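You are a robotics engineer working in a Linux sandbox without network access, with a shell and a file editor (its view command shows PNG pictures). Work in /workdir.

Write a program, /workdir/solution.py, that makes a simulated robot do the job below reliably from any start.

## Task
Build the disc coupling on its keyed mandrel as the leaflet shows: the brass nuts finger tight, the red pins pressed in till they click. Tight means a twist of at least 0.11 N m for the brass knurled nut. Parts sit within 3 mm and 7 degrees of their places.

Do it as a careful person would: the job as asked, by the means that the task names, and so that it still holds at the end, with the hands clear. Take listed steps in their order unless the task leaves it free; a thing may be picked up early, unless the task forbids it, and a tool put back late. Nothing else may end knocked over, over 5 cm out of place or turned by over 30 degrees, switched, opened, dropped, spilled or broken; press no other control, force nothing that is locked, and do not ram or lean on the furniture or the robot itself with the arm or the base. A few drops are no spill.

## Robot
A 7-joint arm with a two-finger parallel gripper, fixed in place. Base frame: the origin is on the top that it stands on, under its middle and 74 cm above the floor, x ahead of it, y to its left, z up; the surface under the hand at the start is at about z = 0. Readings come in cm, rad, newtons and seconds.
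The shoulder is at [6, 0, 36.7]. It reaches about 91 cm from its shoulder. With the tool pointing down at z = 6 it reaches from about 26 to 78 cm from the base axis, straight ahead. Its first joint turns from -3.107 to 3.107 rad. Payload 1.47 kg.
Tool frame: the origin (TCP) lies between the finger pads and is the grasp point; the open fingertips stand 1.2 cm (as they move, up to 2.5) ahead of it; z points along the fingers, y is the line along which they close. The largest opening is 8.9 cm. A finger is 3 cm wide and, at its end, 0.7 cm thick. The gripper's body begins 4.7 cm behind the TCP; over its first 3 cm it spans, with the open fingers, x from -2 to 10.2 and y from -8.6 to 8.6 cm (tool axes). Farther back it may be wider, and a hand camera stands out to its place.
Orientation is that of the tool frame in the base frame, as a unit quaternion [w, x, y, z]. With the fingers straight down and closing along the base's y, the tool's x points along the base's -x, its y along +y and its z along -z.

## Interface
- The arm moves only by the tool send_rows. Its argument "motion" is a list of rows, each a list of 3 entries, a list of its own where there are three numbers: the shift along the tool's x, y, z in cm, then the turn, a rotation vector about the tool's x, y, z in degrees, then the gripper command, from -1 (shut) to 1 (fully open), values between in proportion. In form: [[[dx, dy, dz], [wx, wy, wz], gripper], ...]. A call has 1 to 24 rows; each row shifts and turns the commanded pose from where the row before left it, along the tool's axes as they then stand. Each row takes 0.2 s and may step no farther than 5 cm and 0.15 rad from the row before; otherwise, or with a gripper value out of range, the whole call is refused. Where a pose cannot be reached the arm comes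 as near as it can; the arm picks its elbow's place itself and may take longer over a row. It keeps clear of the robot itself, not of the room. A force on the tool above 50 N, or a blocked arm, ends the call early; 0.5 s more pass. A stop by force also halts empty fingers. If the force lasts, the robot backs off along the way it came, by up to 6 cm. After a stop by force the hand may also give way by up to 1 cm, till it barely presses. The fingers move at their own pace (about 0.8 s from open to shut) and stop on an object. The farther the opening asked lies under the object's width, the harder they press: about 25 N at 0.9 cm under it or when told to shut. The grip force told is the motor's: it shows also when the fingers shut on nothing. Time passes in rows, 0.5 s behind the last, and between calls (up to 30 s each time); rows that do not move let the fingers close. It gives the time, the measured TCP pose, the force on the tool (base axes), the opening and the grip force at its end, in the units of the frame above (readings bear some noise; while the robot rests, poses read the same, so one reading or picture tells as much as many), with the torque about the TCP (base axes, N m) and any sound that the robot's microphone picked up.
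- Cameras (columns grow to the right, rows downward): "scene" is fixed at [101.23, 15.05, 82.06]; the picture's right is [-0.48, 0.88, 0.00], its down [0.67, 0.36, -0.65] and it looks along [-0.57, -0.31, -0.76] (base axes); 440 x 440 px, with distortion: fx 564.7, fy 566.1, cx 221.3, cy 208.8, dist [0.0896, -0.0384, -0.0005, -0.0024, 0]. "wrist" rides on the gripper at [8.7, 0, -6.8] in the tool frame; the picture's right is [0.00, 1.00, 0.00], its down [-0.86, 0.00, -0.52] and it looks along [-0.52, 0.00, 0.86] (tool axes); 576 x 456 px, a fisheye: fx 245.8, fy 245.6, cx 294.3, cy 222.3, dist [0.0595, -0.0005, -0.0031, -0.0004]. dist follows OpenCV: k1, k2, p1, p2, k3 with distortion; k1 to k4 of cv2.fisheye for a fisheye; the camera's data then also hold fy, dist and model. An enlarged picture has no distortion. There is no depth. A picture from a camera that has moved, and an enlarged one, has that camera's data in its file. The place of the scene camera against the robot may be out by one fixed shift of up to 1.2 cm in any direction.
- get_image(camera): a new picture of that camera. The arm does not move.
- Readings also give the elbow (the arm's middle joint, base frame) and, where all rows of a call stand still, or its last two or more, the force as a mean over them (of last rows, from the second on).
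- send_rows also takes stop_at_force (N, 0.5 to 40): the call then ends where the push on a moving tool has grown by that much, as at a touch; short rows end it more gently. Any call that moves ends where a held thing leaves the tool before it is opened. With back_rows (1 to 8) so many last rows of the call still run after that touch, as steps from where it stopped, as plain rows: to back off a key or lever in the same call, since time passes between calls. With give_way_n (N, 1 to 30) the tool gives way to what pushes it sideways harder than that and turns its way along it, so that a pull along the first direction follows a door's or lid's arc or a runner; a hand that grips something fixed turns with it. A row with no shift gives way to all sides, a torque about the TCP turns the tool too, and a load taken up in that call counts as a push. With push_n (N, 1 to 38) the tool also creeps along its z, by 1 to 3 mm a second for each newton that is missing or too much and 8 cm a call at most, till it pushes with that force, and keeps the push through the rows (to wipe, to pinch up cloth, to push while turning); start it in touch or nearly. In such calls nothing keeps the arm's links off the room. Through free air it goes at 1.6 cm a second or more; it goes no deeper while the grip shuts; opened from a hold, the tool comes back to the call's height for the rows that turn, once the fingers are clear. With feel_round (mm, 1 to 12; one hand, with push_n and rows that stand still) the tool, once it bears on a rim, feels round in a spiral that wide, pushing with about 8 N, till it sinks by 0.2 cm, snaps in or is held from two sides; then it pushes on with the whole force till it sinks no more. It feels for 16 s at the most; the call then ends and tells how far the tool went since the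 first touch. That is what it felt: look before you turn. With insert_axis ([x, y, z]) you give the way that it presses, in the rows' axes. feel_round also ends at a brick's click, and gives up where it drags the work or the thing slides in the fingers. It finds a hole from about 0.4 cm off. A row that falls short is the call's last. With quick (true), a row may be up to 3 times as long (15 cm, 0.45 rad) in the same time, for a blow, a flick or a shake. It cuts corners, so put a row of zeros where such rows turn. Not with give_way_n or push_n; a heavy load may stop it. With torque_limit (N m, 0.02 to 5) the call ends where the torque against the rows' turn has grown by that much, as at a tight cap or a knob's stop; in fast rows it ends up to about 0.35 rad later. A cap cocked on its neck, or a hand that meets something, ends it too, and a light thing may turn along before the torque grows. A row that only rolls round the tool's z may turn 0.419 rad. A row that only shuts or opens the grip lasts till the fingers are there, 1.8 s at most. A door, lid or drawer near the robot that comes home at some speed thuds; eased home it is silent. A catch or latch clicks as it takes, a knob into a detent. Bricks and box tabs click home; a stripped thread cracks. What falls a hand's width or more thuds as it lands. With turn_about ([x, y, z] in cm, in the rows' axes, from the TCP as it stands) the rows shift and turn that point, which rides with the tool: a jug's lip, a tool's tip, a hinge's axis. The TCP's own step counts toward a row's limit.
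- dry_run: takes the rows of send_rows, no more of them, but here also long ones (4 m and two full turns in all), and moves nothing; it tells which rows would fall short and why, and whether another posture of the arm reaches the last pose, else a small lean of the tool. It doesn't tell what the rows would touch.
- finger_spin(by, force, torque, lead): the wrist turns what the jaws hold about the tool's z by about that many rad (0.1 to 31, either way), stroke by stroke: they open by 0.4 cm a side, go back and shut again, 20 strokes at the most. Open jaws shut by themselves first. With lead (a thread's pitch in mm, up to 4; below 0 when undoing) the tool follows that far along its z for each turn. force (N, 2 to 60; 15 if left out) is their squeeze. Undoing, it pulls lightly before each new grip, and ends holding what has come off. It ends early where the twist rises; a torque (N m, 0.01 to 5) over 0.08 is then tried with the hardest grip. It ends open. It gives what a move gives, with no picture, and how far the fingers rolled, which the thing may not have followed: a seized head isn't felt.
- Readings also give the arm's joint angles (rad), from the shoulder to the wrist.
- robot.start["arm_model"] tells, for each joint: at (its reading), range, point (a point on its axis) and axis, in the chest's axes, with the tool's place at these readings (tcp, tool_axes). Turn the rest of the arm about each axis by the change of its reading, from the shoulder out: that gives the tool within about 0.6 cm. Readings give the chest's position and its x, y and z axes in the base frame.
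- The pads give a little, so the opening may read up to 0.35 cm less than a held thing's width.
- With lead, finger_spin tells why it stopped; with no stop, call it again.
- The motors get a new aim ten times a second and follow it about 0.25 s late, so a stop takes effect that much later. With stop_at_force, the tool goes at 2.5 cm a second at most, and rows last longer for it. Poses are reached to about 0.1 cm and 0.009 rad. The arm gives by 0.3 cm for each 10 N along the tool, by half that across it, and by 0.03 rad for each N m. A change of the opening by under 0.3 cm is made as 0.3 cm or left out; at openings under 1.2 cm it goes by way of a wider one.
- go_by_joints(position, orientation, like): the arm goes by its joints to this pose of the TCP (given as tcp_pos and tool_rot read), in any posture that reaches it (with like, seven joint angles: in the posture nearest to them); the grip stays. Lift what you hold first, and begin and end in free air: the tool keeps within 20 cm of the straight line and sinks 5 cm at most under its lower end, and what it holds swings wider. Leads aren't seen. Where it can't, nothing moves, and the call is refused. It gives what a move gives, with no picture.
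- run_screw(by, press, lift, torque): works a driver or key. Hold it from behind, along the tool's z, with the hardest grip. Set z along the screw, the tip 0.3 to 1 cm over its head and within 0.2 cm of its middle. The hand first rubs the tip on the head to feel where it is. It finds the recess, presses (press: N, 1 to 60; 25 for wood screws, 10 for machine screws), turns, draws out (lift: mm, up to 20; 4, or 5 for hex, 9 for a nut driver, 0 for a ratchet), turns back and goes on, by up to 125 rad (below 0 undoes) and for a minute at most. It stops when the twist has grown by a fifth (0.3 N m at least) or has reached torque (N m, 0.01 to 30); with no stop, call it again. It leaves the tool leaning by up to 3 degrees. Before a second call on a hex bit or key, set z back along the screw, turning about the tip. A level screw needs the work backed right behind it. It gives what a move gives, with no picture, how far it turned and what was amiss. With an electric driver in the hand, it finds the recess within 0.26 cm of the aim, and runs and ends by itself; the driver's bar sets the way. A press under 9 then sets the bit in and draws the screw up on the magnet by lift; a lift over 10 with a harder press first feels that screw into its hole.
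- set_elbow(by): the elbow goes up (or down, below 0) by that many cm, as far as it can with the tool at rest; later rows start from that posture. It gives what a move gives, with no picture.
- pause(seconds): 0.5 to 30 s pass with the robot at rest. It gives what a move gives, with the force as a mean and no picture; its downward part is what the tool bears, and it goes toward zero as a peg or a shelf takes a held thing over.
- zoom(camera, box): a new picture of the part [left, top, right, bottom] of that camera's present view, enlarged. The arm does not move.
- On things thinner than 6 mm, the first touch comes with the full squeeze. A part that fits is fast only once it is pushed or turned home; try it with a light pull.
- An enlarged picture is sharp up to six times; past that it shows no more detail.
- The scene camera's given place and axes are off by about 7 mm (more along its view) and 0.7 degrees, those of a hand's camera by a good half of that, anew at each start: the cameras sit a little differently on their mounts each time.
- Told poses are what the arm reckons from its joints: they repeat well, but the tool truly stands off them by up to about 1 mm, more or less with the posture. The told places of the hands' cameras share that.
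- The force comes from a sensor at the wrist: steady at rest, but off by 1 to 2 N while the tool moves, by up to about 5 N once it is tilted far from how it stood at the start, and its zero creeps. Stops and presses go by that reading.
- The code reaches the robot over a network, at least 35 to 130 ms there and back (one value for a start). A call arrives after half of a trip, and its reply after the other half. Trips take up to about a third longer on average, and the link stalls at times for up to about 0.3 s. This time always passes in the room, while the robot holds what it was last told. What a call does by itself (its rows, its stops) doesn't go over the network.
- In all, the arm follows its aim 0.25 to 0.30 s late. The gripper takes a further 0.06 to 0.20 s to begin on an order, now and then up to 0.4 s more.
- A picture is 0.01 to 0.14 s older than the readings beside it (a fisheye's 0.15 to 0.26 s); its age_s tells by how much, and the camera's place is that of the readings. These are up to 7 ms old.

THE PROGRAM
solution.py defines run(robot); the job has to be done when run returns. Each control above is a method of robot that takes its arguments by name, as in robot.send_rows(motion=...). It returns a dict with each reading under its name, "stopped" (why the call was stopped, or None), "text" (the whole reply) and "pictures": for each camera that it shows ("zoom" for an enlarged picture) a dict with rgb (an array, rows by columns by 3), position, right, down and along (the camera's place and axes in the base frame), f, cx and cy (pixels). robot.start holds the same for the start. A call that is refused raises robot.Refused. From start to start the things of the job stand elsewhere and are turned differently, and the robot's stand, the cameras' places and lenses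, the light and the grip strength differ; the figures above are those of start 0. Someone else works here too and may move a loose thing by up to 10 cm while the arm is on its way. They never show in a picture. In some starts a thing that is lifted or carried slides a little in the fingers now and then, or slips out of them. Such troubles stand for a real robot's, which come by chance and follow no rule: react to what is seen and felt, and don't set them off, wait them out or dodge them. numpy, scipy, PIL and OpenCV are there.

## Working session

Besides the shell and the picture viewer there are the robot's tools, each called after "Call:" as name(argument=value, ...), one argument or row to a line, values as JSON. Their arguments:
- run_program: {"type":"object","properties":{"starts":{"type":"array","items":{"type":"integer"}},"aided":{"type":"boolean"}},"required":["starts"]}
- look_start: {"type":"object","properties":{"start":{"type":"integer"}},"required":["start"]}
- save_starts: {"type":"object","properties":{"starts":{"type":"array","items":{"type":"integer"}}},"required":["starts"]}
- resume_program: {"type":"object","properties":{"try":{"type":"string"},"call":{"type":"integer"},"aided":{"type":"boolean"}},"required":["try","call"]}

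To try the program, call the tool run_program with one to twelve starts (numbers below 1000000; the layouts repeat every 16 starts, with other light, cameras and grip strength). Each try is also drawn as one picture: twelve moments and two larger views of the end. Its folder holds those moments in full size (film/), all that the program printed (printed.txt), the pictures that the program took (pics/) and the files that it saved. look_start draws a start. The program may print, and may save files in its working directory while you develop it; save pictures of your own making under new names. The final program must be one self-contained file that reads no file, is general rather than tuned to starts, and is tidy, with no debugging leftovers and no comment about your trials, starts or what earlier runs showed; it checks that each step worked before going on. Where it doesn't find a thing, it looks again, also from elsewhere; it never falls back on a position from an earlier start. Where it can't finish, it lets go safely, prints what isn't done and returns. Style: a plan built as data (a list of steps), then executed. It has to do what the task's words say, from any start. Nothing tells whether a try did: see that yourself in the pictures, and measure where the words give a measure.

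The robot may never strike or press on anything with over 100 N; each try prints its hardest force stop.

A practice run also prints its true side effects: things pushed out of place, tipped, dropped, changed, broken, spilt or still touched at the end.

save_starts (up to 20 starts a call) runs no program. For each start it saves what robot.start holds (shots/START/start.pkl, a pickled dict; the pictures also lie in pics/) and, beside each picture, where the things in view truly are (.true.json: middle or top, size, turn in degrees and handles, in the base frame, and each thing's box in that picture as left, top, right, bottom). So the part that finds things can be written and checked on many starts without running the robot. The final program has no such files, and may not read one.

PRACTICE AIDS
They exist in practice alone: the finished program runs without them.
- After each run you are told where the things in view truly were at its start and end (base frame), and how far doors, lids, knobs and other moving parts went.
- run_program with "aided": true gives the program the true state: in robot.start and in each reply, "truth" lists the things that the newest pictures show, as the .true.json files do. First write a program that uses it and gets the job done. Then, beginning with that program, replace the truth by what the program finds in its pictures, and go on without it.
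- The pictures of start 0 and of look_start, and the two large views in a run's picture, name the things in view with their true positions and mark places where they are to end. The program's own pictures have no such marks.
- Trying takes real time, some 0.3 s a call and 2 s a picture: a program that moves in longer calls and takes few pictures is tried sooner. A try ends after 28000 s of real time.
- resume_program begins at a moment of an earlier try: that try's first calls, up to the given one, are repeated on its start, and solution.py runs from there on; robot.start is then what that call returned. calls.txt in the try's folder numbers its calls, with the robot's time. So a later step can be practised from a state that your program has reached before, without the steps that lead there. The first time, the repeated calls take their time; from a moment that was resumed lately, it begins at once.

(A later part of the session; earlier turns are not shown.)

```bash
cd /workdir; cat src/c_vision.py src/d_arm.py
```

```text
# ---------------------------------------------------------------- pictures

Body = namedtuple("Body", "shape pose")
Fit = namedtuple("Fit", "pose quality")


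def sample(image, pixels):
    """The image's values at an array of (column, row) places."""
    flat = np.asarray(pixels, np.float32).reshape(-1, 2)
    padded = np.zeros((-(-len(flat) // 512) * 512 or 512, 2), np.float32)
    padded[:len(flat)] = flat
    values = cv2.remap(image, padded.reshape(-1, 512, 2), None, cv2.INTER_LINEAR,
                       borderMode=cv2.BORDER_REPLICATE)
    return values.reshape(len(padded), -1)[:len(flat)].reshape(pixels.shape[:-1] + image.shape[2:])


def chroma(rgb):
    """Red against green and blue against green, whatever the brightness."""
    return (rgb[..., ::2] - rgb[..., 1:2]) / (rgb.sum(axis=-1, keepdims=True) + 0.06)


def edge_features(rgb):
    return np.dstack([(rgb.mean(axis=2) + 0.02) ** 0.6, 1.2 * chroma(rgb)]).astype(np.float32)


def edge_field(features, floor):
    """Edge strength (0 to 1) times the cosine and sine of twice the gradient's angle."""
    dx, dy = (cv2.Sobel(features, cv2.CV_32F, *order, scale=1 / 8) for order in ((1, 0), (0, 1)))
    xx, yy, xy = (dx * dx).sum(axis=2), (dy * dy).sum(axis=2), (dx * dy).sum(axis=2)
    return np.dstack([xx - yy, 2 * xy]) / (xx + yy + floor ** 2)[..., None]


class Mount:
    """By how much a camera truly stands off its told pose."""

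    def __init__(self):
        self.error = np.eye(4)


class Shot:
    """A picture with its camera and the bodies that block its view, such as the hand."""

    def __init__(self, picture, mount, hand=None):
        self.lens = {key: value for key, value in picture.items() if key != "rgb"}
        self.rgb = np.asarray(picture["rgb"])
        axes = np.column_stack([picture["right"], picture["down"], picture["along"]])
        self.told = frame(picture["position"], Rotation.from_matrix(axes).as_matrix())
        self.mount, self.hand, self.blockers = mount, hand, [hand] if hand else []

    @property
    @lru_cache(maxsize=3)
    def smooth(self):
        return cv2.GaussianBlur(np.float32(self.rgb) / 255, (0, 0), 0.8)

    @property
    @lru_cache(maxsize=4)
    def features(self):
        return edge_features(self.smooth)

    @property
    def pose(self):
        return self.told @ self.mount.error

    @property
    def eye(self):
        return self.pose[:3, 3]

    def project(self, points, camera=None):
        local = apply(inverse(self.pose if camera is None else camera), points)
        lens, flat, depth = self.lens, local[..., :2], local[..., 2:]
        if lens.get("model") == "fisheye":
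            radius = np.linalg.norm(flat, axis=-1, keepdims=True) + 1e-9
            angle = np.minimum(np.arctan2(radius, depth), 1.5)
            flat = flat * angle * np.polyval([*lens["dist"][::-1], 1], angle ** 2) / radius
        else:
            flat = flat / np.maximum(depth, 1e-3)
            if lens.get("model") == "radial":
                square = np.minimum((flat ** 2).sum(axis=-1, keepdims=True), 1.0)
                flat = flat * (1 + square * (lens["dist"][0] + square * lens["dist"][1]))
        return flat * [lens["f"], lens.get("fy", lens["f"])] + [lens["cx"], lens["cy"]]

    def contains(self, pixels, border=3):
        height, width = self.rgb.shape[:2]
        inside = ((pixels > border) & (pixels < [width - 1 - border, height - 1 - border]))
        inside = inside.all(axis=-1)
        if self.lens.get("model") == "fisheye":
            centre = [self.lens["cx"], self.lens["cy"]]
            inside &= np.linalg.norm(pixels - centre, axis=-1) < 1.05 * self.lens["f"]
        return inside

    def scale(self, point):
        """Pixels per cm at a point."""
        local = apply(inverse(self.pose), point)
        fisheye = self.lens.get("model") == "fisheye"
        return self.lens["f"] / max(np.linalg.norm(local) if fisheye else local[2], 1.0)

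    def sees(self, points, others=()):
        seen = self.contains(self.project(points))
        for shape, pose in [*others, *self.blockers]:
            back = inverse(pose)
            seen &= ~shape.hides(apply(back, points), apply(back, self.eye), 0.03)
        return seen

    def visible_edges(self, body, others=()):
        """The body's edge samples, in its own frame, that nothing hides."""
        eye = apply(inverse(body.pose), self.eye)
        edges = body.shape.edges(eye)
        edges = edges[~body.shape.hides(edges[:, :3], eye, -0.03)]
        return edges[self.sees(apply(body.pose, edges[:, :3]), others)]

    def outline(self, edges):
        """Where edge samples fall in the picture, and their normals there."""
        pixels = self.project(edges[..., :3])
        along = self.project(edges[..., :3] + 0.01 * edges[..., 3:]) - pixels
        along /= np.linalg.norm(along, axis=-1, keepdims=True) + 1e-12
        return pixels, along[..., ::-1] * [1, -1]

    def nearest_edges(self, pixels, normals, reach):
        """Offset along each normal to the most likely edge, and that edge's contrast."""
        steps = np.arange(-reach - 2, reach + 3)
        places = pixels[:, None] + steps[:, None] * normals[:, None]
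        beside = (normals[:, ::-1] * [1, -1])[:, None]
        profile = sum(sample(self.features, places + k * beside) for k in (-1.5, 0, 1.5)) / 3
        slope = np.linalg.norm(profile[:, 2:] - profile[:, :-2], axis=-1)
        before, middle, after = slope[:, :-2], slope[:, 1:-1], slope[:, 2:]
        peaks = (middle >= before) & (middle >= after)
        merit = peaks * np.sqrt(middle) * np.exp(-1.4 * (steps[2:-2] / reach) ** 2)
        best = np.arange(len(pixels)), merit.argmax(axis=1)
        bend = np.minimum(before[best] - 2 * middle[best] + after[best], -1e-6)
        offset = steps[2:-2][best[1]] + np.clip(0.5 * (before[best] - after[best]) / bend, -1, 1)
        return offset, middle[best] * peaks[best]


Match = namedtuple("Match", "shot points targets normals weights scale")


def match_edges(body, shot, others, reach):
    """Pairs the body's visible edge samples with edges up to `reach` cm from them."""
    edges = shot.visible_edges(body, others)
    scale = shot.scale(body.pose[:3, 3])
    pixels, normals = shot.outline(moved(body.pose, edges))
    offset, contrast = shot.nearest_edges(pixels, normals, max(3, int(reach * scale)))
    return Match(shot, edges[:, :3], pixels + offset[:, None] * normals, normals,
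                 np.clip((contrast - 0.012) / 0.04, 0, 1), scale)


def misses(match, pose, camera=None):
    """How far, in pixels, the samples lie from their edges."""
    pixels = match.shot.project(apply(pose, match.points), camera)
    return ((pixels - match.targets) * match.normals).sum(axis=1)


def support(matches, pose):
    """The share of the edge samples that lie on a clear edge."""
    hits = np.concatenate([(abs(misses(m, pose)) < max(1.0, 0.03 * m.scale)) * m.weights
                           for m in matches])
    return float(hits.sum() / max(len(hits), 25))


def robust_step(residuals, weights, noise, value, spread):
    """Re-weighted least squares about `value`, whose prior is zero give or take `spread`."""
    base = residuals(value)
    slopes = np.column_stack([(residuals(value + step) - base) / 1e-4
                              for step in 1e-4 * np.eye(len(value))])
    change = np.zeros(len(value))
    for _ in range(5):
        trust = weights / (1 + ((base + slopes @ change) / noise) ** 2) / (4 * noise) ** 2
        weighted = slopes.T * trust
        change = np.linalg.solve(weighted @ slopes + np.diag(spread ** -2.0),
                                 -weighted @ base - value / spread ** 2)
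    return value + change


def refine(body, shots, spread, others=(), pivot=None, start=None, reach=0.2):
    """Fits a body's pose to pictures.

    The pose may differ from `body.pose` by about `spread`: shifts along and turns about the
    axes of the frame `pivot`.  The search begins at `start`.
    """
    pivot = frame(body.pose[:3, 3]) if pivot is None else pivot
    spread, rest = np.asarray(spread, float), inverse(pivot) @ body.pose

    def pose_at(value):
        return pivot @ twist(value) @ rest

    value = np.zeros(6) if start is None else untwist(inverse(pivot) @ start @ inverse(rest))
    for span in np.geomspace(reach, 0.05, 5):
        matches = [match_edges(Body(body.shape, pose_at(value)), s, others, span) for s in shots]
        noise = np.concatenate([np.full(len(m.points), max(0.5, span * m.scale / 5))
                                for m in matches])
        value = robust_step(lambda v: np.concatenate([misses(m, pose_at(v)) for m in matches]),
                            np.concatenate([m.weights for m in matches]), noise, value, spread)
    return Fit(pose_at(value), support(matches, pose_at(value)))


def best_guesses(body, shot, pivot, ranges, others, count):
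    """Tries a grid of poses about `pivot` and returns the best, unlike each other.

    `ranges` maps an axis (0 to 2 shifts, 3 to 5 turns) to its half range and step.
    """
    axes = [np.arange(-int(half / step + 0.5), int(half / step + 0.5) + 1) * step
            for half, step in (ranges.get(axis, (0, 1)) for axis in range(6))]
    steps = np.array([ranges.get(axis, (0, 1))[1] for axis in range(6)])
    edges = shot.visible_edges(body, others)
    if len(edges) < 10:
        return [body.pose]
    rest = inverse(pivot) @ body.pose
    edges = moved(rest, edges[::len(edges) // 160 + 1])
    blur = max(0.7, 0.5 * min(ranges[a][1] for a in ranges if a < 3) * shot.scale(pivot[:3, 3]))
    field = cv2.GaussianBlur(edge_field(shot.features, 0.012), (0, 0), blur)
    shifts = np.array(list(product(*axes[:3])))
    values, scores = [], []
    for rotation in product(*axes[3:]):
        turned = moved(pivot @ turn(*rotation), edges)
        normals = shot.outline(turned)[1]
        wanted = np.column_stack([normals[:, 0] ** 2 - normals[:, 1] ** 2, 2 * normals.prod(1)])
        pixels = shot.project(turned[:, :3] + (shifts @ pivot[:3, :3].T)[:, None])
        scores.append((sample(field, pixels) * wanted).sum(axis=2).mean(axis=1))
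        values.append(np.hstack([shifts, np.tile(rotation, (len(shifts), 1))]))
    values, scores, guesses = np.vstack(values), np.concatenate(scores), []
    for _ in range(count):
        value = values[scores.argmax()]
        guesses.append(pivot @ twist(value) @ rest)
        scores[(abs(values - value) / steps).max(axis=1) < 1.5] = -1
    return guesses


def locate(body, shots, ranges, spread, others=(), pivot=None, count=4):
    """A coarse search in the first picture, then the best fit to all of them."""
    pivot = frame(body.pose[:3, 3]) if pivot is None else pivot
    fits = [refine(body, shots, spread, others, pivot, guess, reach=1.3 * ranges[0][1] + 0.02)
            for guess in best_guesses(body, shots[0], pivot, ranges, others, count)]
    return max(fits, key=lambda fit: fit.quality)


def locate_plate(plate, shot, reach):
    ranges = {0: (reach, 0.25), 1: (reach, 0.25), 2: (1.5, 0.5), 5: (4 * reach * DEG, 2.5 * DEG)}
    return locate(Body(SHAPES["mandrel"], plate), [shot], ranges, [3, 3, 2, 0.02, 0.02, 1])


def calibrate(mount, plate, shots):
    """Fits the camera's mounting error and the plate's place together to several views."""
    shape = SHAPES["mandrel"]
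    spread = np.array([0.5] * 3 + [0.01] * 3 + [5, 5, 0.005, 1e-3, 1e-3, 1])
    fits = [(shot, locate_plate(plate, shot, 1.5)) for shot in shots]
    views = [(shot, fit.pose) for shot, fit in fits if fit.quality > 0.5]
    if len(views) < 2:
        raise Setback("the mandrel's plate is not in clear view")
    value = np.concatenate([untwist(mount.error), np.zeros(6)])

    def residuals(v):
        return np.concatenate([misses(m, plate @ twist(v[6:]), m.shot.told @ twist(v[:6]))
                               for m in matches])

    matches = [match_edges(Body(shape, pose), shot, (), 0.06) for shot, pose in views]
    for noise in (20, 5, 1.5, 0.8, 0.6, 0.6):
        value = robust_step(residuals, np.concatenate([m.weights for m in matches]), noise,
                            value, spread)
        mount.error, pose = twist(value[:6]), plate @ twist(value[6:])
        if noise < 1:
            matches = [match_edges(Body(shape, pose), shot, (), 0.1) for shot, _ in views]
    return Fit(levelled(pose), support(matches, pose))


def brightness(shots, points, others=()):
    """Median brightness of those of the points that the pictures show; None if too few."""
    values = np.concatenate([sample(shot.smooth, shot.project(points)).mean(axis=1)
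                             [shot.sees(points, others)] for shot in shots])
    return float(np.median(values)) if len(values) >= 3 else None


def turn_to_key(plate, shots):
    """The plate's pose, of two like ones, that has the black key on its x axis."""
    key = [(1.15, 0, z) for z in np.arange(2, 7, 0.5)]
    post = Body(Shape([(disc(0.95), 0, MANDREL_TOP)]), plate)
    return min((plate, plate @ turn(z=np.pi)),
               key=lambda pose: brightness(shots, apply(pose, key), [post]) or 1)


# ---------------------------------------------------------------- the arm

class Kinematics:
    """The arm's model, for many postures at once."""

    def __init__(self, start):
        model, chest = start["arm_model"], np.array(start["chest position"])
        self.rest = np.array(model["at"])
        self.low, self.high = np.array(model["range"]).T + [[0.06], [-0.06]]
        self.points = np.array(model["point"]) + chest
        self.axes = np.array(model["axis"]) / np.linalg.norm(model["axis"], axis=1)[:, None]
        self.tool = frame(np.array(model["tcp"]) + chest,
                          Rotation.from_matrix(np.array(model["tool_axes"]).T).as_matrix())
        self.shoulder = self.points[1]

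    def forward(self, joints):
        """Tool poses, and a point on and the direction of each joint's axis."""
        rotation, offset = np.tile(np.eye(3), (len(joints), 1, 1)), np.zeros((len(joints), 3))
        points, axes = [], []
        for point, axis, angle in zip(self.points, self.axes, (joints - self.rest).T):
            points.append(rotation @ point + offset)
            axes.append(rotation @ axis)
            rotation = rotation @ Rotation.from_rotvec(angle[:, None] * axis).as_matrix()
            offset = points[-1] - rotation @ point
        poses = np.tile(np.eye(4), (len(joints), 1, 1))
        poses[:, :3, :3], poses[:, :3, 3] = rotation, offset
        return poses @ self.tool, np.stack(points, axis=1), np.stack(axes, axis=1)

    def descend(self, targets, joints, rounds=40):
        """Damped least squares from the given postures; also tells which arrived."""
        joints = np.clip(joints, self.low, self.high)
        for _ in range(rounds):
            poses, points, axes = self.forward(joints)
            turns = targets[:, :3, :3] @ poses[:, :3, :3].transpose(0, 2, 1)
            error = np.hstack([(targets[:, :3, 3] - poses[:, :3, 3]) / 30,
                               Rotation.from_matrix(turns).as_rotvec()])
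            if abs(error).max() < 1e-4:
                break
            slopes = np.concatenate([np.cross(axes, poses[:, None, :3, 3] - points) / 30, axes], 2)
            ease = np.tile([1, 1, 0.3, 1, 0.7, 1, 1], (len(joints), 1))
            for _ in range(2):
                eased = slopes * ease[..., None]
                normal = eased.transpose(0, 2, 1) @ eased + 4e-4 * np.eye(6)
                step = (eased @ np.linalg.solve(normal, error[..., None]))[..., 0] * ease
                ease = ease * ~(((joints <= self.low) & (step < 0))
                                | ((joints >= self.high) & (step > 0)))
            step /= np.maximum(1, abs(step).max(axis=1) / 0.4)[:, None]
            joints = np.clip(joints + step, self.low, self.high)
        return joints, np.linalg.norm(error, axis=1) < 2e-3

    def strain(self, joints):
        """How far a posture is from an easy one: elbow up, joints well within their ranges."""
        room = np.minimum(joints - self.low, self.high - joints)
        return (abs(joints[..., 2]) + 0.3 * abs(joints[..., 4])
                + 3 * np.clip(0.3 - room, 0, None).sum(axis=-1)
                + 3 * np.clip(0.8 - joints[..., 3], 0, None))

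    def wrist(self, poses):
        """Where the wrist is, from the shoulder, for each tool pose."""
        return poses[:, :3, 3] - 22 * poses[:, :3, 2] - self.shoulder

    def solve(self, targets):
        """The easiest posture for each pose, and its strain (infinite if out of reach)."""
        targets = np.asarray(targets)
        bearing = np.arctan2(*self.wrist(targets)[:, 1::-1].T)
        heading = np.arctan2(targets[:, 0, 1], -targets[:, 1, 1])
        seeds = np.tile([0, 0.3, 0, 2.1, 0, 0.7, 0], (3, len(targets), 1))
        seeds[..., 0] = bearing
        seeds[..., 6] = wrap(bearing - heading + np.array([[0], [0.9], [-0.9]]))
        joints, arrived = self.descend(np.tile(targets, (3, 1, 1)), seeds.reshape(-1, 7))
        strain = np.where(arrived, self.strain(joints), np.inf).reshape(3, -1)
        best = strain.argmin(axis=0), np.arange(len(targets))
        return joints.reshape(3, -1, 7)[best], strain[best]

    def follow(self, target, joints):
        """The posture near `joints` that reaches the pose, or None."""
        joints, arrived = self.descend(target[None], np.array([joints], float))
        return joints[0] if arrived[0] else None


class Refusal(Setback):
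    """The robot would not make a move."""


class Arm:
    """The robot's controls, in terms of poses, with its latest readings."""

    def __init__(self, robot):
        self.robot, self.model = robot, Kinematics(robot.start)
        self.mount, self.grip = Mount(), 1.0
        self.note(robot.start)
        self.aimed, self.wide = self.pose, Shot(robot.start["pictures"]["wrist"], self.mount)
        self.camera = inverse(self.pose) @ self.wide.told

    def note(self, reply):
        w, x, y, z = reply["tool_rot"]
        self.pose = frame(reply["tcp_pos"], Rotation.from_quat([x, y, z, w]).as_matrix())
        self.joints, self.opening = np.array(reply["joint angles"]), reply["opening"]
        self.force = np.array(reply.get("mean force", reply["wrist_force"]))
        self.reply = reply
        return reply

    def command(self, name, **arguments):
        try:
            return self.note(getattr(self.robot, name)(**arguments))
        except self.robot.Refused as refusal:
            raise Refusal(f"{name} was refused: {refusal}") from None

    def rows(self, start, target, step):
        """Rows along the straight line between two poses."""
        change = untwist(inverse(start) @ target)
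        count = int(np.ceil(max(np.linalg.norm(change[:3]) / step,
                                np.linalg.norm(change[3:]) / 0.12, 1)))
        turns = Rotation.from_rotvec(np.arange(count)[:, None] * change[3:] / count)
        return [[offset.tolist(), (change[3:] / count / DEG).tolist(), self.grip]
                for offset in turns.inv().apply(change[:3] / count)]

    def still(self, count):
        return [[[0, 0, 0], [0, 0, 0], self.grip]] * count

    def glide(self, target, step=2.0, **options):
        """Moves in a straight line; tells whether it got there without being stopped.

        Rows count from the commanded pose, about which the arm scatters a little, so only a
        share of the last miss is made good.
        """
        start = between(self.aimed, self.pose, 0.3)
        rows, self.aimed = self.rows(start, target, step), target
        for first in range(0, len(rows), 24):
            if self.command("send_rows", motion=rows[first:first + 24], **options)["stopped"]:
                way, gone = (target - start)[:3, 3], (self.pose - start)[:3, 3]
                self.aimed = between(start, target, np.clip(gone @ way / (way @ way + 1e-9), 0, 1))
                return False
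        return True

    def can_glide(self, target):
        rows = self.rows(self.pose, target, 5.0)
        return len(rows) <= 24 and not self.robot.dry_run(motion=rows).get("would fall short")

    def swing(self, posture):
        """Goes by the joints, in legs short enough to keep to an even course."""
        legs = int(np.ceil((abs(posture - self.joints) / [*[0.8] * 6, 1.7]).max()))
        for joints in np.linspace(self.joints, posture, legs + 1)[1:]:
            course = self.model.forward(np.linspace(self.joints, joints, 3)[1:])[0]
            x, y, z, w = Rotation.from_matrix(course[-1, :3, :3]).as_quat().tolist()
            try:
                self.command("go_by_joints", position=course[-1, :3, 3].tolist(),
                             orientation=[w, x, y, z], like=joints.tolist())
                self.aimed = self.pose if self.reply["stopped"] else course[-1]
            except Refusal:
                for pose in course:
                    if not (self.can_glide(pose) and self.glide(pose)):
                        raise
            if self.reply["stopped"]:
                raise Setback(f"the arm was stopped on its way: {self.reply['stopped']}")

    def jaws(self, opening):
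        self.grip = float(np.clip(2 * opening / MAX_OPENING - 1, -1, 1))
        self.command("send_rows", motion=self.still(1))

    def meets_twist(self, torque):
        """Rolls the hand slowly, shut for the while; tells whether the twist grew that much."""
        opening = self.opening
        if self.joints[6] > 1:
            self.glide(self.pose @ turn(z=-1))
        self.jaws(0)
        rows = [[[0, 0, 0], [0, 0, 3], self.grip]] * 16
        stopped = self.command("send_rows", motion=rows, torque_limit=torque)["stopped"]
        self.aimed = self.pose
        trace("wrung", stopped, self.reply["wrist_torque"])
        self.jaws(opening)
        return "torque grew" in (stopped or "")

    def settle(self):
        self.command("pause", seconds=0.5)

    def hand(self):
        return Body(hand_shape(self.opening), self.pose)

    def picture(self):
        return Shot(self.robot.get_image(camera="wrist")["pictures"]["wrist"], self.mount,
                    self.hand())

    def close_up(self, points, margin=0.5):
        """An enlarged picture that takes in the points and `margin` cm round them."""
        camera = self.pose @ self.camera @ self.mount.error
        points = np.reshape(points, (-1, 3))
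        pixels = self.wide.project(points, camera)
        border = margin * self.wide.lens["f"] / np.linalg.norm(points[0] - camera[:3, 3])
        half = np.clip(np.ptp(pixels, axis=0).max() / 2 + border, 46, 165)
        size = np.array(self.wide.rgb.shape[1::-1])
        centre = np.clip((pixels.min(axis=0) + pixels.max(axis=0)) / 2, half, size - half)
        box = [int(value) for value in (*(centre - half), *(centre + half))]
        return Shot(self.robot.zoom(camera="wrist", box=box)["pictures"]["zoom"], self.mount,
                    self.hand())
```

```bash
cd /workdir; cat src/e_bench.py
```

```text
# ---------------------------------------------------------------- the bench

SEARCH_RANGE, TAPE_TINT = 46, (0.125, -0.185)
WAIST = {"spacer bush": BUSH_HEIGHT / 2, "brass nut": NUT_HEIGHT / 2, "red pin": 2.6}
RADIUS = {"spacer bush": 0.7, "brass nut": 0.8, "red pin": 0.7}
# For each kind, the height of its telling outline and the turn after which that repeats.
OUTLINES = {"pin block": (2.4, np.pi), "nut block": (1.0, np.pi),
            "studded hub": (HUB_HEIGHT, THIRD), "drilled hub": (FLANGE, THIRD),
            "flex ring": (RING_THICKNESS, THIRD), "brass nut": (NUT_HEIGHT, DEG),
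            "spacer bush": (BUSH_HEIGHT, DEG)}
UPRIGHT = [0.3, 0.3, 0.01, 1e-4, 1e-4, 0.1]
# How a kind can rest: for each tilt of its axis, in degrees, how high its middle then is.
LYING, PROPPED, INVERTED = 90, 112, 180
STANCES = {"spacer bush": {0: 0.5, LYING: 0.7}, "brass nut": {0: 0.8, LYING: 0.8, INVERTED: 0.8},
           "red pin": {LYING: 0.7, PROPPED: 0.87, INVERTED: 0.6},
           "studded hub": {0: 0, 62.7: 1.69, 108: 3.6, INVERTED: STUD_TOP},
           "drilled hub": {0: 0, 117.3: 2.97, INVERTED: HUB_HEIGHT}, "flex ring": {0: 0}}


class Grid:
    """Square cells over a patch of the bench; arrays on it are indexed [y, x]."""

    def __init__(self, centre, half, cell):
        self.cell, self.size = cell, int(2 * half / cell)
        self.corner = np.asarray(centre[:2], float) - half

    def points(self, z):
        x, y = np.meshgrid(*(self.corner[:, None] + self.cell * np.arange(self.size)))
        return np.dstack([x, y, np.full_like(x, z)])

    def place(self, row, column):
        return self.corner + self.cell * np.array([column, row])

    def index(self, points):
        cells = np.rint((points[..., :2] - self.corner) / self.cell).astype(int)
        cells = np.clip(cells, 0, self.size - 1)
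        return cells[..., 1], cells[..., 0]

    def stencil(self, half):
        steps = self.cell * np.arange(-int(half / self.cell), int(half / self.cell) + 1)
        return np.meshgrid(steps, steps)

    def grow(self, mask, by):
        """The mask grown by so many cm, or shrunk if that is negative."""
        if by < 0:
            return ~self.grow(mask == 0, -by)
        distance = cv2.distanceTransform((mask == 0).astype(np.uint8), cv2.DIST_L2, 5)
        return distance * self.cell <= by

    def peaks(self, score, floor, apart, count):
        score, found = score.copy(), []
        while len(found) < count and score.max() > floor:
            row, column = np.unravel_index(score.argmax(), score.shape)
            found.append((row, column))
            cv2.circle(score, (int(column), int(row)), int(apart / self.cell), -1, -1)
        return found


def mean_over(image, stencil):
    return cv2.filter2D(image.astype(np.float32), -1, (stencil / stencil.sum()).astype(np.float32),
                        borderType=cv2.BORDER_CONSTANT)


def plate_guesses(shots):
    """Likely poses of the mandrel's plate: blue rectangles of its size with green round them."""
    grid = Grid((10, 0), 85, 0.5)
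    points, blue, green, views = grid.points(PLATE_TOP), 0, 0, 0
    for shot in shots:
        pixels = shot.project(points)
        rgb = sample(shot.smooth, pixels)
        seen = shot.contains(pixels) & (rgb.mean(axis=2) > 0.12)
        red_tint, blue_tint = np.moveaxis(chroma(rgb), 2, 0)
        blue = blue + seen * ((blue_tint > 0.03) & (red_tint < -0.05))
        green = green + seen * ((blue_tint < -0.02) & (red_tint < -0.03))
        views = views + seen
    blue, green = blue / np.maximum(views, 1), green / np.maximum(views, 1)
    x, y = grid.stencil(10)
    yaws, scores = np.arange(0, np.pi, 7.5 * DEG), []
    for yaw in yaws:
        distance = slab(-4.8, 4.8, -5.2, 5.2)(*polar(np.hypot(x, y), np.arctan2(y, x) - yaw))
        scores.append(mean_over(blue - green, distance < 0)
                      + mean_over(green - blue, (distance > 0) & (distance < 2)))
    scores = np.array(scores)
    return [shift(*grid.place(*cell)) @ turn(z=yaws[scores[:, cell[0], cell[1]].argmax()])
            for cell in grid.peaks(scores.max(axis=0), 0.7, 8, 3)]


def bench_tint(shots, plate):
    """The chroma of the bench top, as seen round the plate."""
    places = apply(plate, [(*polar(radius, angle), 0) for radius in (9, 12, 15)
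                           for angle in np.arange(0, 2 * np.pi, 0.1)])
    return np.median(np.vstack([chroma(sample(shot.smooth, shot.project(places)))
                                [shot.sees(places)] for shot in shots]), axis=0)


def patches(mask, area):
    """The mask without its specks and without patches smaller than `area`."""
    mask = cv2.morphologyEx(mask.astype(np.uint8), cv2.MORPH_OPEN, np.ones((3, 3)))
    _, labels, stats, _ = cv2.connectedComponentsWithStats(mask)
    return mask & (stats[:, cv2.CC_STAT_AREA] > area)[labels]


def bare_bench(shot, tint, known):
    """The pixels that show the bare bench top, the yellow tape on it or the `known` points."""
    colour, lit = chroma(shot.smooth) - tint, shot.smooth.mean(axis=2) > 0.09
    bare = patches(lit & (np.linalg.norm(colour, axis=2) < 0.042), 150)
    marks = patches(lit & (np.linalg.norm(colour - TAPE_TINT, axis=2) < 0.045), 300)
    pixels = shot.project(known)
    marks[tuple(pixels[shot.contains(pixels, 0)].astype(int).T[::-1])] = 1
    return (bare | cv2.dilate(marks, np.ones((9, 9)))).astype(np.float32)


def carve(grid, shots, tint, plate, known):
    """How high unknown things may stand on each cell, and on which cells parts may lie.

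    Air is free where some picture shows the bare bench through it.  A large hidden area is
    taken for a leaflet, whose face leans away from the plate.
    """
    masks, ground = [bare_bench(shot, tint, known) for shot in shots], grid.points(0)

    def free(points):
        pixels = [shot.project(points) for shot in shots]
        return np.any([(sample(mask, where) > 0.7) & shot.contains(where)
                       for shot, mask, where in zip(shots, masks, pixels)], axis=0)

    bare = grid.grow(grid.grow(free(ground), -0.5), 0.5)
    outline = cv2.convexHull(cv2.findNonZero(bare.astype(np.uint8)))
    top = grid.grow(cv2.fillConvexPoly(np.zeros(bare.shape, np.uint8), outline, 1), -1.5)
    hidden = ~bare
    for shot, mask in zip(shots, masks):
        pixels = shot.project(ground)
        fingertips = shot.project(apply(shot.hand.pose, (FINGER_HALF_WIDTH, 0, 2.5)))[1]
        hidden |= (shot.contains(pixels) & (pixels[..., 1] < fingertips - 15)
                   & (sample(mask, pixels) < 0.5))
    from_stand = STAND.solids[0][0](ground[..., 0], ground[..., 1])
    hidden &= from_stand > 3
    large = hidden & grid.grow(grid.grow(hidden, -8), 11)
    large = top & grid.grow(grid.grow(large, 5), -5)
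    heights, small = np.float32(STAND_TOP * (from_stand < 0.2)), top & hidden & ~large
    levels = [0.8, 1.2, *np.arange(1.6, 4.1, 0.6), *np.arange(5, 10)]
    for z, above in zip(levels, levels[1:]):
        heights[small] = np.where(free(ground[small] + z * UP), heights[small], above)
    heights = np.maximum(heights, 7 * (grid.grow(heights > 6.5, 1) & (from_stand > 2)))
    heights[np.linalg.norm(ground, axis=2) < COLUMN_RADIUS] = COLUMN_TOP
    inward = -np.sign((ground - plate[:3, 3]) @ plate[:3, 0])[..., None] * plate[:3, 0]
    behind = large.copy()
    for depth in np.arange(0.5, 10, 0.5):
        heights[behind] = min(TALLEST, 3 * depth + 1)
        behind &= large[grid.index(ground + depth * inward)]
    return heights, top & ~grid.grow(large, -1.5) & (from_stand > 0)


def from_above(grid, shots, z, values, channels=2):
    """The mean over the pictures of `values` of each, laid flat on the plane at height z."""
    points = grid.points(z)
    coarse = points[2::4, 2::4]
    total, views = np.zeros((2, *points.shape[:2], channels), np.float32)
    for shot in shots:
        in_view = np.uint8(shot.sees(coarse.reshape(-1, 3))).reshape(coarse.shape[:2])
        in_view = cv2.resize(cv2.erode(in_view, np.ones((3, 3))), points.shape[:2])
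        left, top, width, height = cv2.boundingRect(in_view)
        window = np.s_[top:top + height, left:left + width]
        if width:
            total[window] += in_view[window][..., None] * values(shot, shot.project(points[window]))
            views[window] += in_view[window][..., None]
    return total / np.maximum(views, 1.3)


def colours(shot, pixels):
    return sample(shot.features, pixels) * [0.4, 1, 1]


def outline_guesses(grid, shots, shape, z, yaws, count):
    """Upright poses where the edges of a shape at height z match those in the pictures."""
    field = from_above(grid, shots, z, lambda s, at: edge_field(sample(s.features, at), 0.015))
    field = cv2.GaussianBlur(field, (0, 0), 0.7)
    middle, scores = int(shape.extent / grid.cell) + 1, []
    for yaw in yaws:
        edges = moved(turn(z=yaw), shape.rims[abs(shape.rims[:, 2] - z) < 0.1])
        columns, rows = (np.rint(edges[:, :2] / grid.cell).astype(int) + middle).T
        kernel = np.zeros((2 * middle + 1, 2 * middle + 1, 2), np.float32)
        dx, dy = edges[:, 3:5].T
        wanted = np.column_stack([dy ** 2 - dx ** 2, -2 * dx * dy])
        np.add.at(kernel, (rows, columns), wanted / len(edges))
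        scores.append(sum(cv2.filter2D(field[..., k], -1, kernel[..., k]) for k in (0, 1)))
    scores = np.array(scores)
    return [shift(*grid.place(*cell)) @ turn(z=yaws[scores[:, cell[0], cell[1]].argmax()])
            for cell in grid.peaks(scores.max(axis=0), 0.15, 1.2, count)]


class Part:
    """A thing of the job, where it was last seen and, on the stack, which slot it takes."""

    def __init__(self, kind, pose, slot=None):
        self.kind, self.pose, self.slot = kind, pose, slot

    @property
    def overturned(self):
        return self.kind in OVERTURNED and self.tilt > 0

    @property
    def shape(self):
        return (OVERTURNED if self.overturned else SHAPES)[self.kind]

    @property
    def body(self):
        return Body(self.shape, self.pose)

    @property
    def middle(self):
        """The middle of a sleeve or of a pin's head; for other things, that of the foot."""
        return apply(self.pose, (0, 0, WAIST.get(self.kind, 0)))

    @property
    def tilt(self):
        """The tilt of the stance that is nearest to the part's pose."""
        seen = lean_between(self.pose, frame()) / DEG
        return min((0, *STANCES.get(self.kind, ())), key=lambda tilt: abs(tilt - seen))

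    @property
    def heading(self):
        """The way that the foot of a part on its side points."""
        return np.arctan2(-self.pose[1, 2], -self.pose[0, 2])

    @property
    def points(self):
        return apply(self.pose, self.shape.skin)

    def covers(self, place, margin=0.4):
        """Whether the part, seen from above, comes within `margin` of a place."""
        points = np.vstack([self.points, self.middle])
        return np.hypot(*(points[:, :2] - place[:2]).T).min() < margin


def joined(parts):
    """Upright parts as one body, in the frame of the first."""
    def placed(outline, back):
        return lambda x, y: outline(*(row[0] * x + row[1] * y + row[3] for row in back[:2]))

    solids, rims, barrels = [], [], []
    for part in parts:
        local = inverse(parts[0].pose) @ part.pose
        solids += [(placed(outline, inverse(local)), bottom + local[2, 3], top + local[2, 3])
                   for outline, bottom, top in part.shape.solids]
        barrels += [(*apply(local, (x, y, 0))[:2], radius, bottom + local[2, 3], top + local[2, 3])
                    for x, y, radius, bottom, top in part.shape.barrels]
        rims.append(moved(local, part.shape.rims))
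    return Body(Shape(solids, rims, barrels), parts[0].pose)


def resting(kind, place, heading, tilt):
    """A part that rests on `place` in one of its stances, with its foot towards `heading`."""
    middle = shift(*place[:2], place[2] + STANCES[kind][tilt]) @ turn(z=heading)
    arm_up = turn(y=-tilt * DEG) @ turn(z=np.pi * (kind == "studded hub"))
    return Part(kind, middle @ arm_up @ shift(z=-WAIST.get(kind, 0)))


def locate_loose(part, shots, others=(), reach=0.6, swivel=9 * DEG, count=4):
    """Fits a resting part that may have shifted and turned about the vertical.

    An inverted nut gets a bonus, since it matches the upright outline nearly as well.
    """
    rounded, propped = part.kind in WAIST and part.tilt in (0, INVERTED), part.tilt == PROPPED
    ranges = {0: (reach, reach / 6), 1: (reach, reach / 6), 5: (0 if rounded else swivel, 3 * DEG)}
    spread = [reach / 2, reach / 2, 0.015 + 0.1 * propped, 1e-4, 0.003 + 0.1 * propped, 0.2]
    pose, quality = locate(part.body, shots, ranges, spread, others,
                           frame(part.middle) @ turn(z=part.heading), count)
    return Fit(pose, quality + 0.13 * (part.kind == "brass nut" and part.tilt == INVERTED))


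def identify(kind, place, shots, others=()):
    """The best fit of a part that rests near `place`, whichever way up and round."""
    fits = []
    for tilt in STANCES[kind]:
        count = 12 if tilt % INVERTED else 1 if kind in WAIST else 4
        fits += [locate_loose(resting(kind, place, heading, tilt), shots[:1], others,
                              0.6 if kind in WAIST else 2.4, 15 * DEG, 1)
                 for heading in np.arange(count) * 30 * DEG]
    fits.sort(key=lambda fit: -fit.quality)
    pose, quality = max((locate_loose(Part(kind, fit.pose), shots, others, 0.3, 6 * DEG, 1)
                         for fit in fits[:3]), key=lambda fit: fit.quality)
    keyed = "hub" in kind and not Part(kind, pose).tilt
    return Fit(turn_to_keyway(pose, shots) if keyed else pose, quality)


def newcomers(shots, earlier, vacated, plate, kind):
    """Blobs of a part's size that are new or lie at `vacated` points, the likeliest first."""
    size = 1 if kind in WAIST else 3
    grid = Grid(plate[:3, 3], SEARCH_RANGE, 0.125 * size)
    now, before = (mean_over(from_above(grid, views, 0.6 + size / 2, colours, 3),
                             disc(0.6 * size)(*grid.stencil(0.7 * size)) < 0)
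                   for views in (shots, earlier))
    moved_off = np.zeros(before.shape[:2], bool)
    moved_off[grid.index(vacated)] = True
    before[grid.grow(moved_off, size)] = 0
    contrast = np.linalg.norm(now - before, axis=2)
    for step in np.rint(polar(13, np.arange(16) * np.pi / 8)).astype(int).T:
        contrast = np.minimum(contrast, np.linalg.norm(now - np.roll(now, step, (0, 1)), axis=2))
    contrast /= 1 + (np.linalg.norm(grid.points(0) - plate[:3, 3], axis=2) / 32) ** 4
    return [grid.place(*cell) for cell in grid.peaks(contrast, 0.008, 1.3 * size, 200)]


def shank_heading(head, shots):
    """The way from a pin's head along which a narrow streak stands out from its ground."""
    headings = np.arange(0, 2 * np.pi, 4 * DEG)
    strip = np.array([[(x, y, 0) for x in np.arange(1.0, 2.3, 0.2)] for y in (-0.55, 0, 0.55)])
    points, score = np.array([head + apply(turn(z=heading), strip) for heading in headings]), 0
    for shot in shots:
        left, middle, right = np.moveaxis(sample(shot.features, shot.project(points)), 1, 0)
        score += np.minimum(*np.linalg.norm([middle - left, middle - right], axis=-1)).mean(axis=1)
    return headings[(score + np.roll(score, 1) + np.roll(score, -1)).argmax()]


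def turn_to_keyway(pose, shots, others=()):
    """The hub's pose among three like ones that has the dark keyway on its x axis."""
    slot = [(x, y, HUB_HEIGHT) for x in (1.13, 1.2, 1.27) for y in (-0.15, 0, 0.15)]
    poses = [pose @ turn(z=angle) for angle in KEY_SIDE]
    return min(poses, key=lambda p: brightness(shots, apply(p, slot), others) or 1)


def top_tint(part, shots, tint):
    """How much redder and bluer than the bench a sleeve's top looks in each picture."""
    points = apply(part.pose, arc(0.55, 2 * WAIST[part.kind], 12)[:, :3])
    return np.array([np.median(chroma(sample(shot.smooth, shot.project(points))), axis=0) - tint
                     for shot in shots]).T


def has_its_colour(part, shots, tint):
    """Whether a small part, in any stance, looks red, brassy or grey as it should."""
    if part.kind not in WAIST:
        return True
    points = part.points
    top = points[points[:, 2] > points[:, 2].max() - 0.25]
    top = top[np.linalg.norm(top - part.middle, axis=1) < 1.1]
    if not len(top):
        return True
    red, blue = np.median([np.median(chroma(sample(shot.smooth, shot.project(top))), axis=0)
                           for shot in shots], axis=0) - tint
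    return red > 0.03 and part.kind == ("red pin" if red > 0.22 else
                                        "brass nut" if blue < -0.02 else "spacer bush")


def facing(shots, place):
    """The pictures that show a place, the one from straightest above first."""
    return sorted((shot for shot in shots if shot.sees(np.array([place], float))[0]),
                  key=lambda shot: np.hypot(*(shot.eye - place)[:2]))


def find_pins(shots, plate, is_open):
    grid, pins = Grid(plate[:3, 3], SEARCH_RANGE, 0.125), []
    redness = from_above(grid, shots, 1.0, lambda shot, at: chroma(sample(shot.smooth, at)))
    redness = mean_over(np.minimum(redness[..., 0], 0.4), disc(0.6)(*grid.stencil(0.7)) < 0)
    for cell in grid.peaks(redness, 0.23, 1.2, 12):
        head = np.array([*grid.place(*cell), 0.9])
        views = facing(shots, head)[:3]
        if views and is_open(head):
            heading = shank_heading(head, views)
            tip = apply(inverse(plate), head + [*polar(WAIST["red pin"], heading), 0])
            tilt = PROPPED if SHAPES["mandrel"].covers(tip, 0.1) else LYING
            fit = locate_loose(resting("red pin", head * [1, 1, 0], heading, tilt), views)
            if fit.quality > 0.3:
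                pins.append(Part("red pin", fit.pose))
    return pins


def rate_upright(kind, shots, plate, tint, is_open):
    """Upright things of a kind that the pictures may show, each with the quality of its fit."""
    (z, symmetry), sleeve = OUTLINES[kind], kind in WAIST
    grid = Grid(plate[:3, 3], SEARCH_RANGE, 0.125 if sleeve else 0.2)
    yaws = np.arange(0, symmetry, 4 * DEG)
    guesses = outline_guesses(grid, shots, SHAPES[kind], z, yaws, 20 if sleeve else 5)
    if kind == "flex ring":  # its six lobes are alike but for the bushes
        guesses += [guess @ turn(z=THIRD / 2) for guess in guesses]
    for guess in guesses:
        views = facing(shots, guess[:3, 3])[:3]
        if views and is_open(guess[:3, 3]):
            pose, quality = refine(Body(SHAPES[kind], guess), views, UPRIGHT, reach=0.25)
            part = Part(kind, turn_to_keyway(pose, views) if "hub" in kind else pose)
            if sleeve:
                red, blue = top_tint(part, views, tint)
                quality += 0.15 if (blue.min() < -0.02) == (kind == "brass nut") else -0.1
                quality *= red.max() > 0.03
            yield quality, part


def find_parts(shots, plate, tint, is_open):
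    """The loose things that stand or lie wherever `is_open` allows, the surest first."""
    found = find_pins(shots, plate, is_open)

    def vacant(place):
        return is_open(place) and not any(part.covers(place) for part in found)

    for kinds in (OUTLINES.keys() - WAIST.keys(), OUTLINES.keys() & WAIST.keys()):
        rated = [pair for kind in kinds for pair in rate_upright(kind, shots, plate, tint, vacant)]
        for quality, part in sorted(rated, key=lambda pair: -pair[0]):
            if quality > 0.6 and vacant(part.middle):
                found.append(part)
    return found
```

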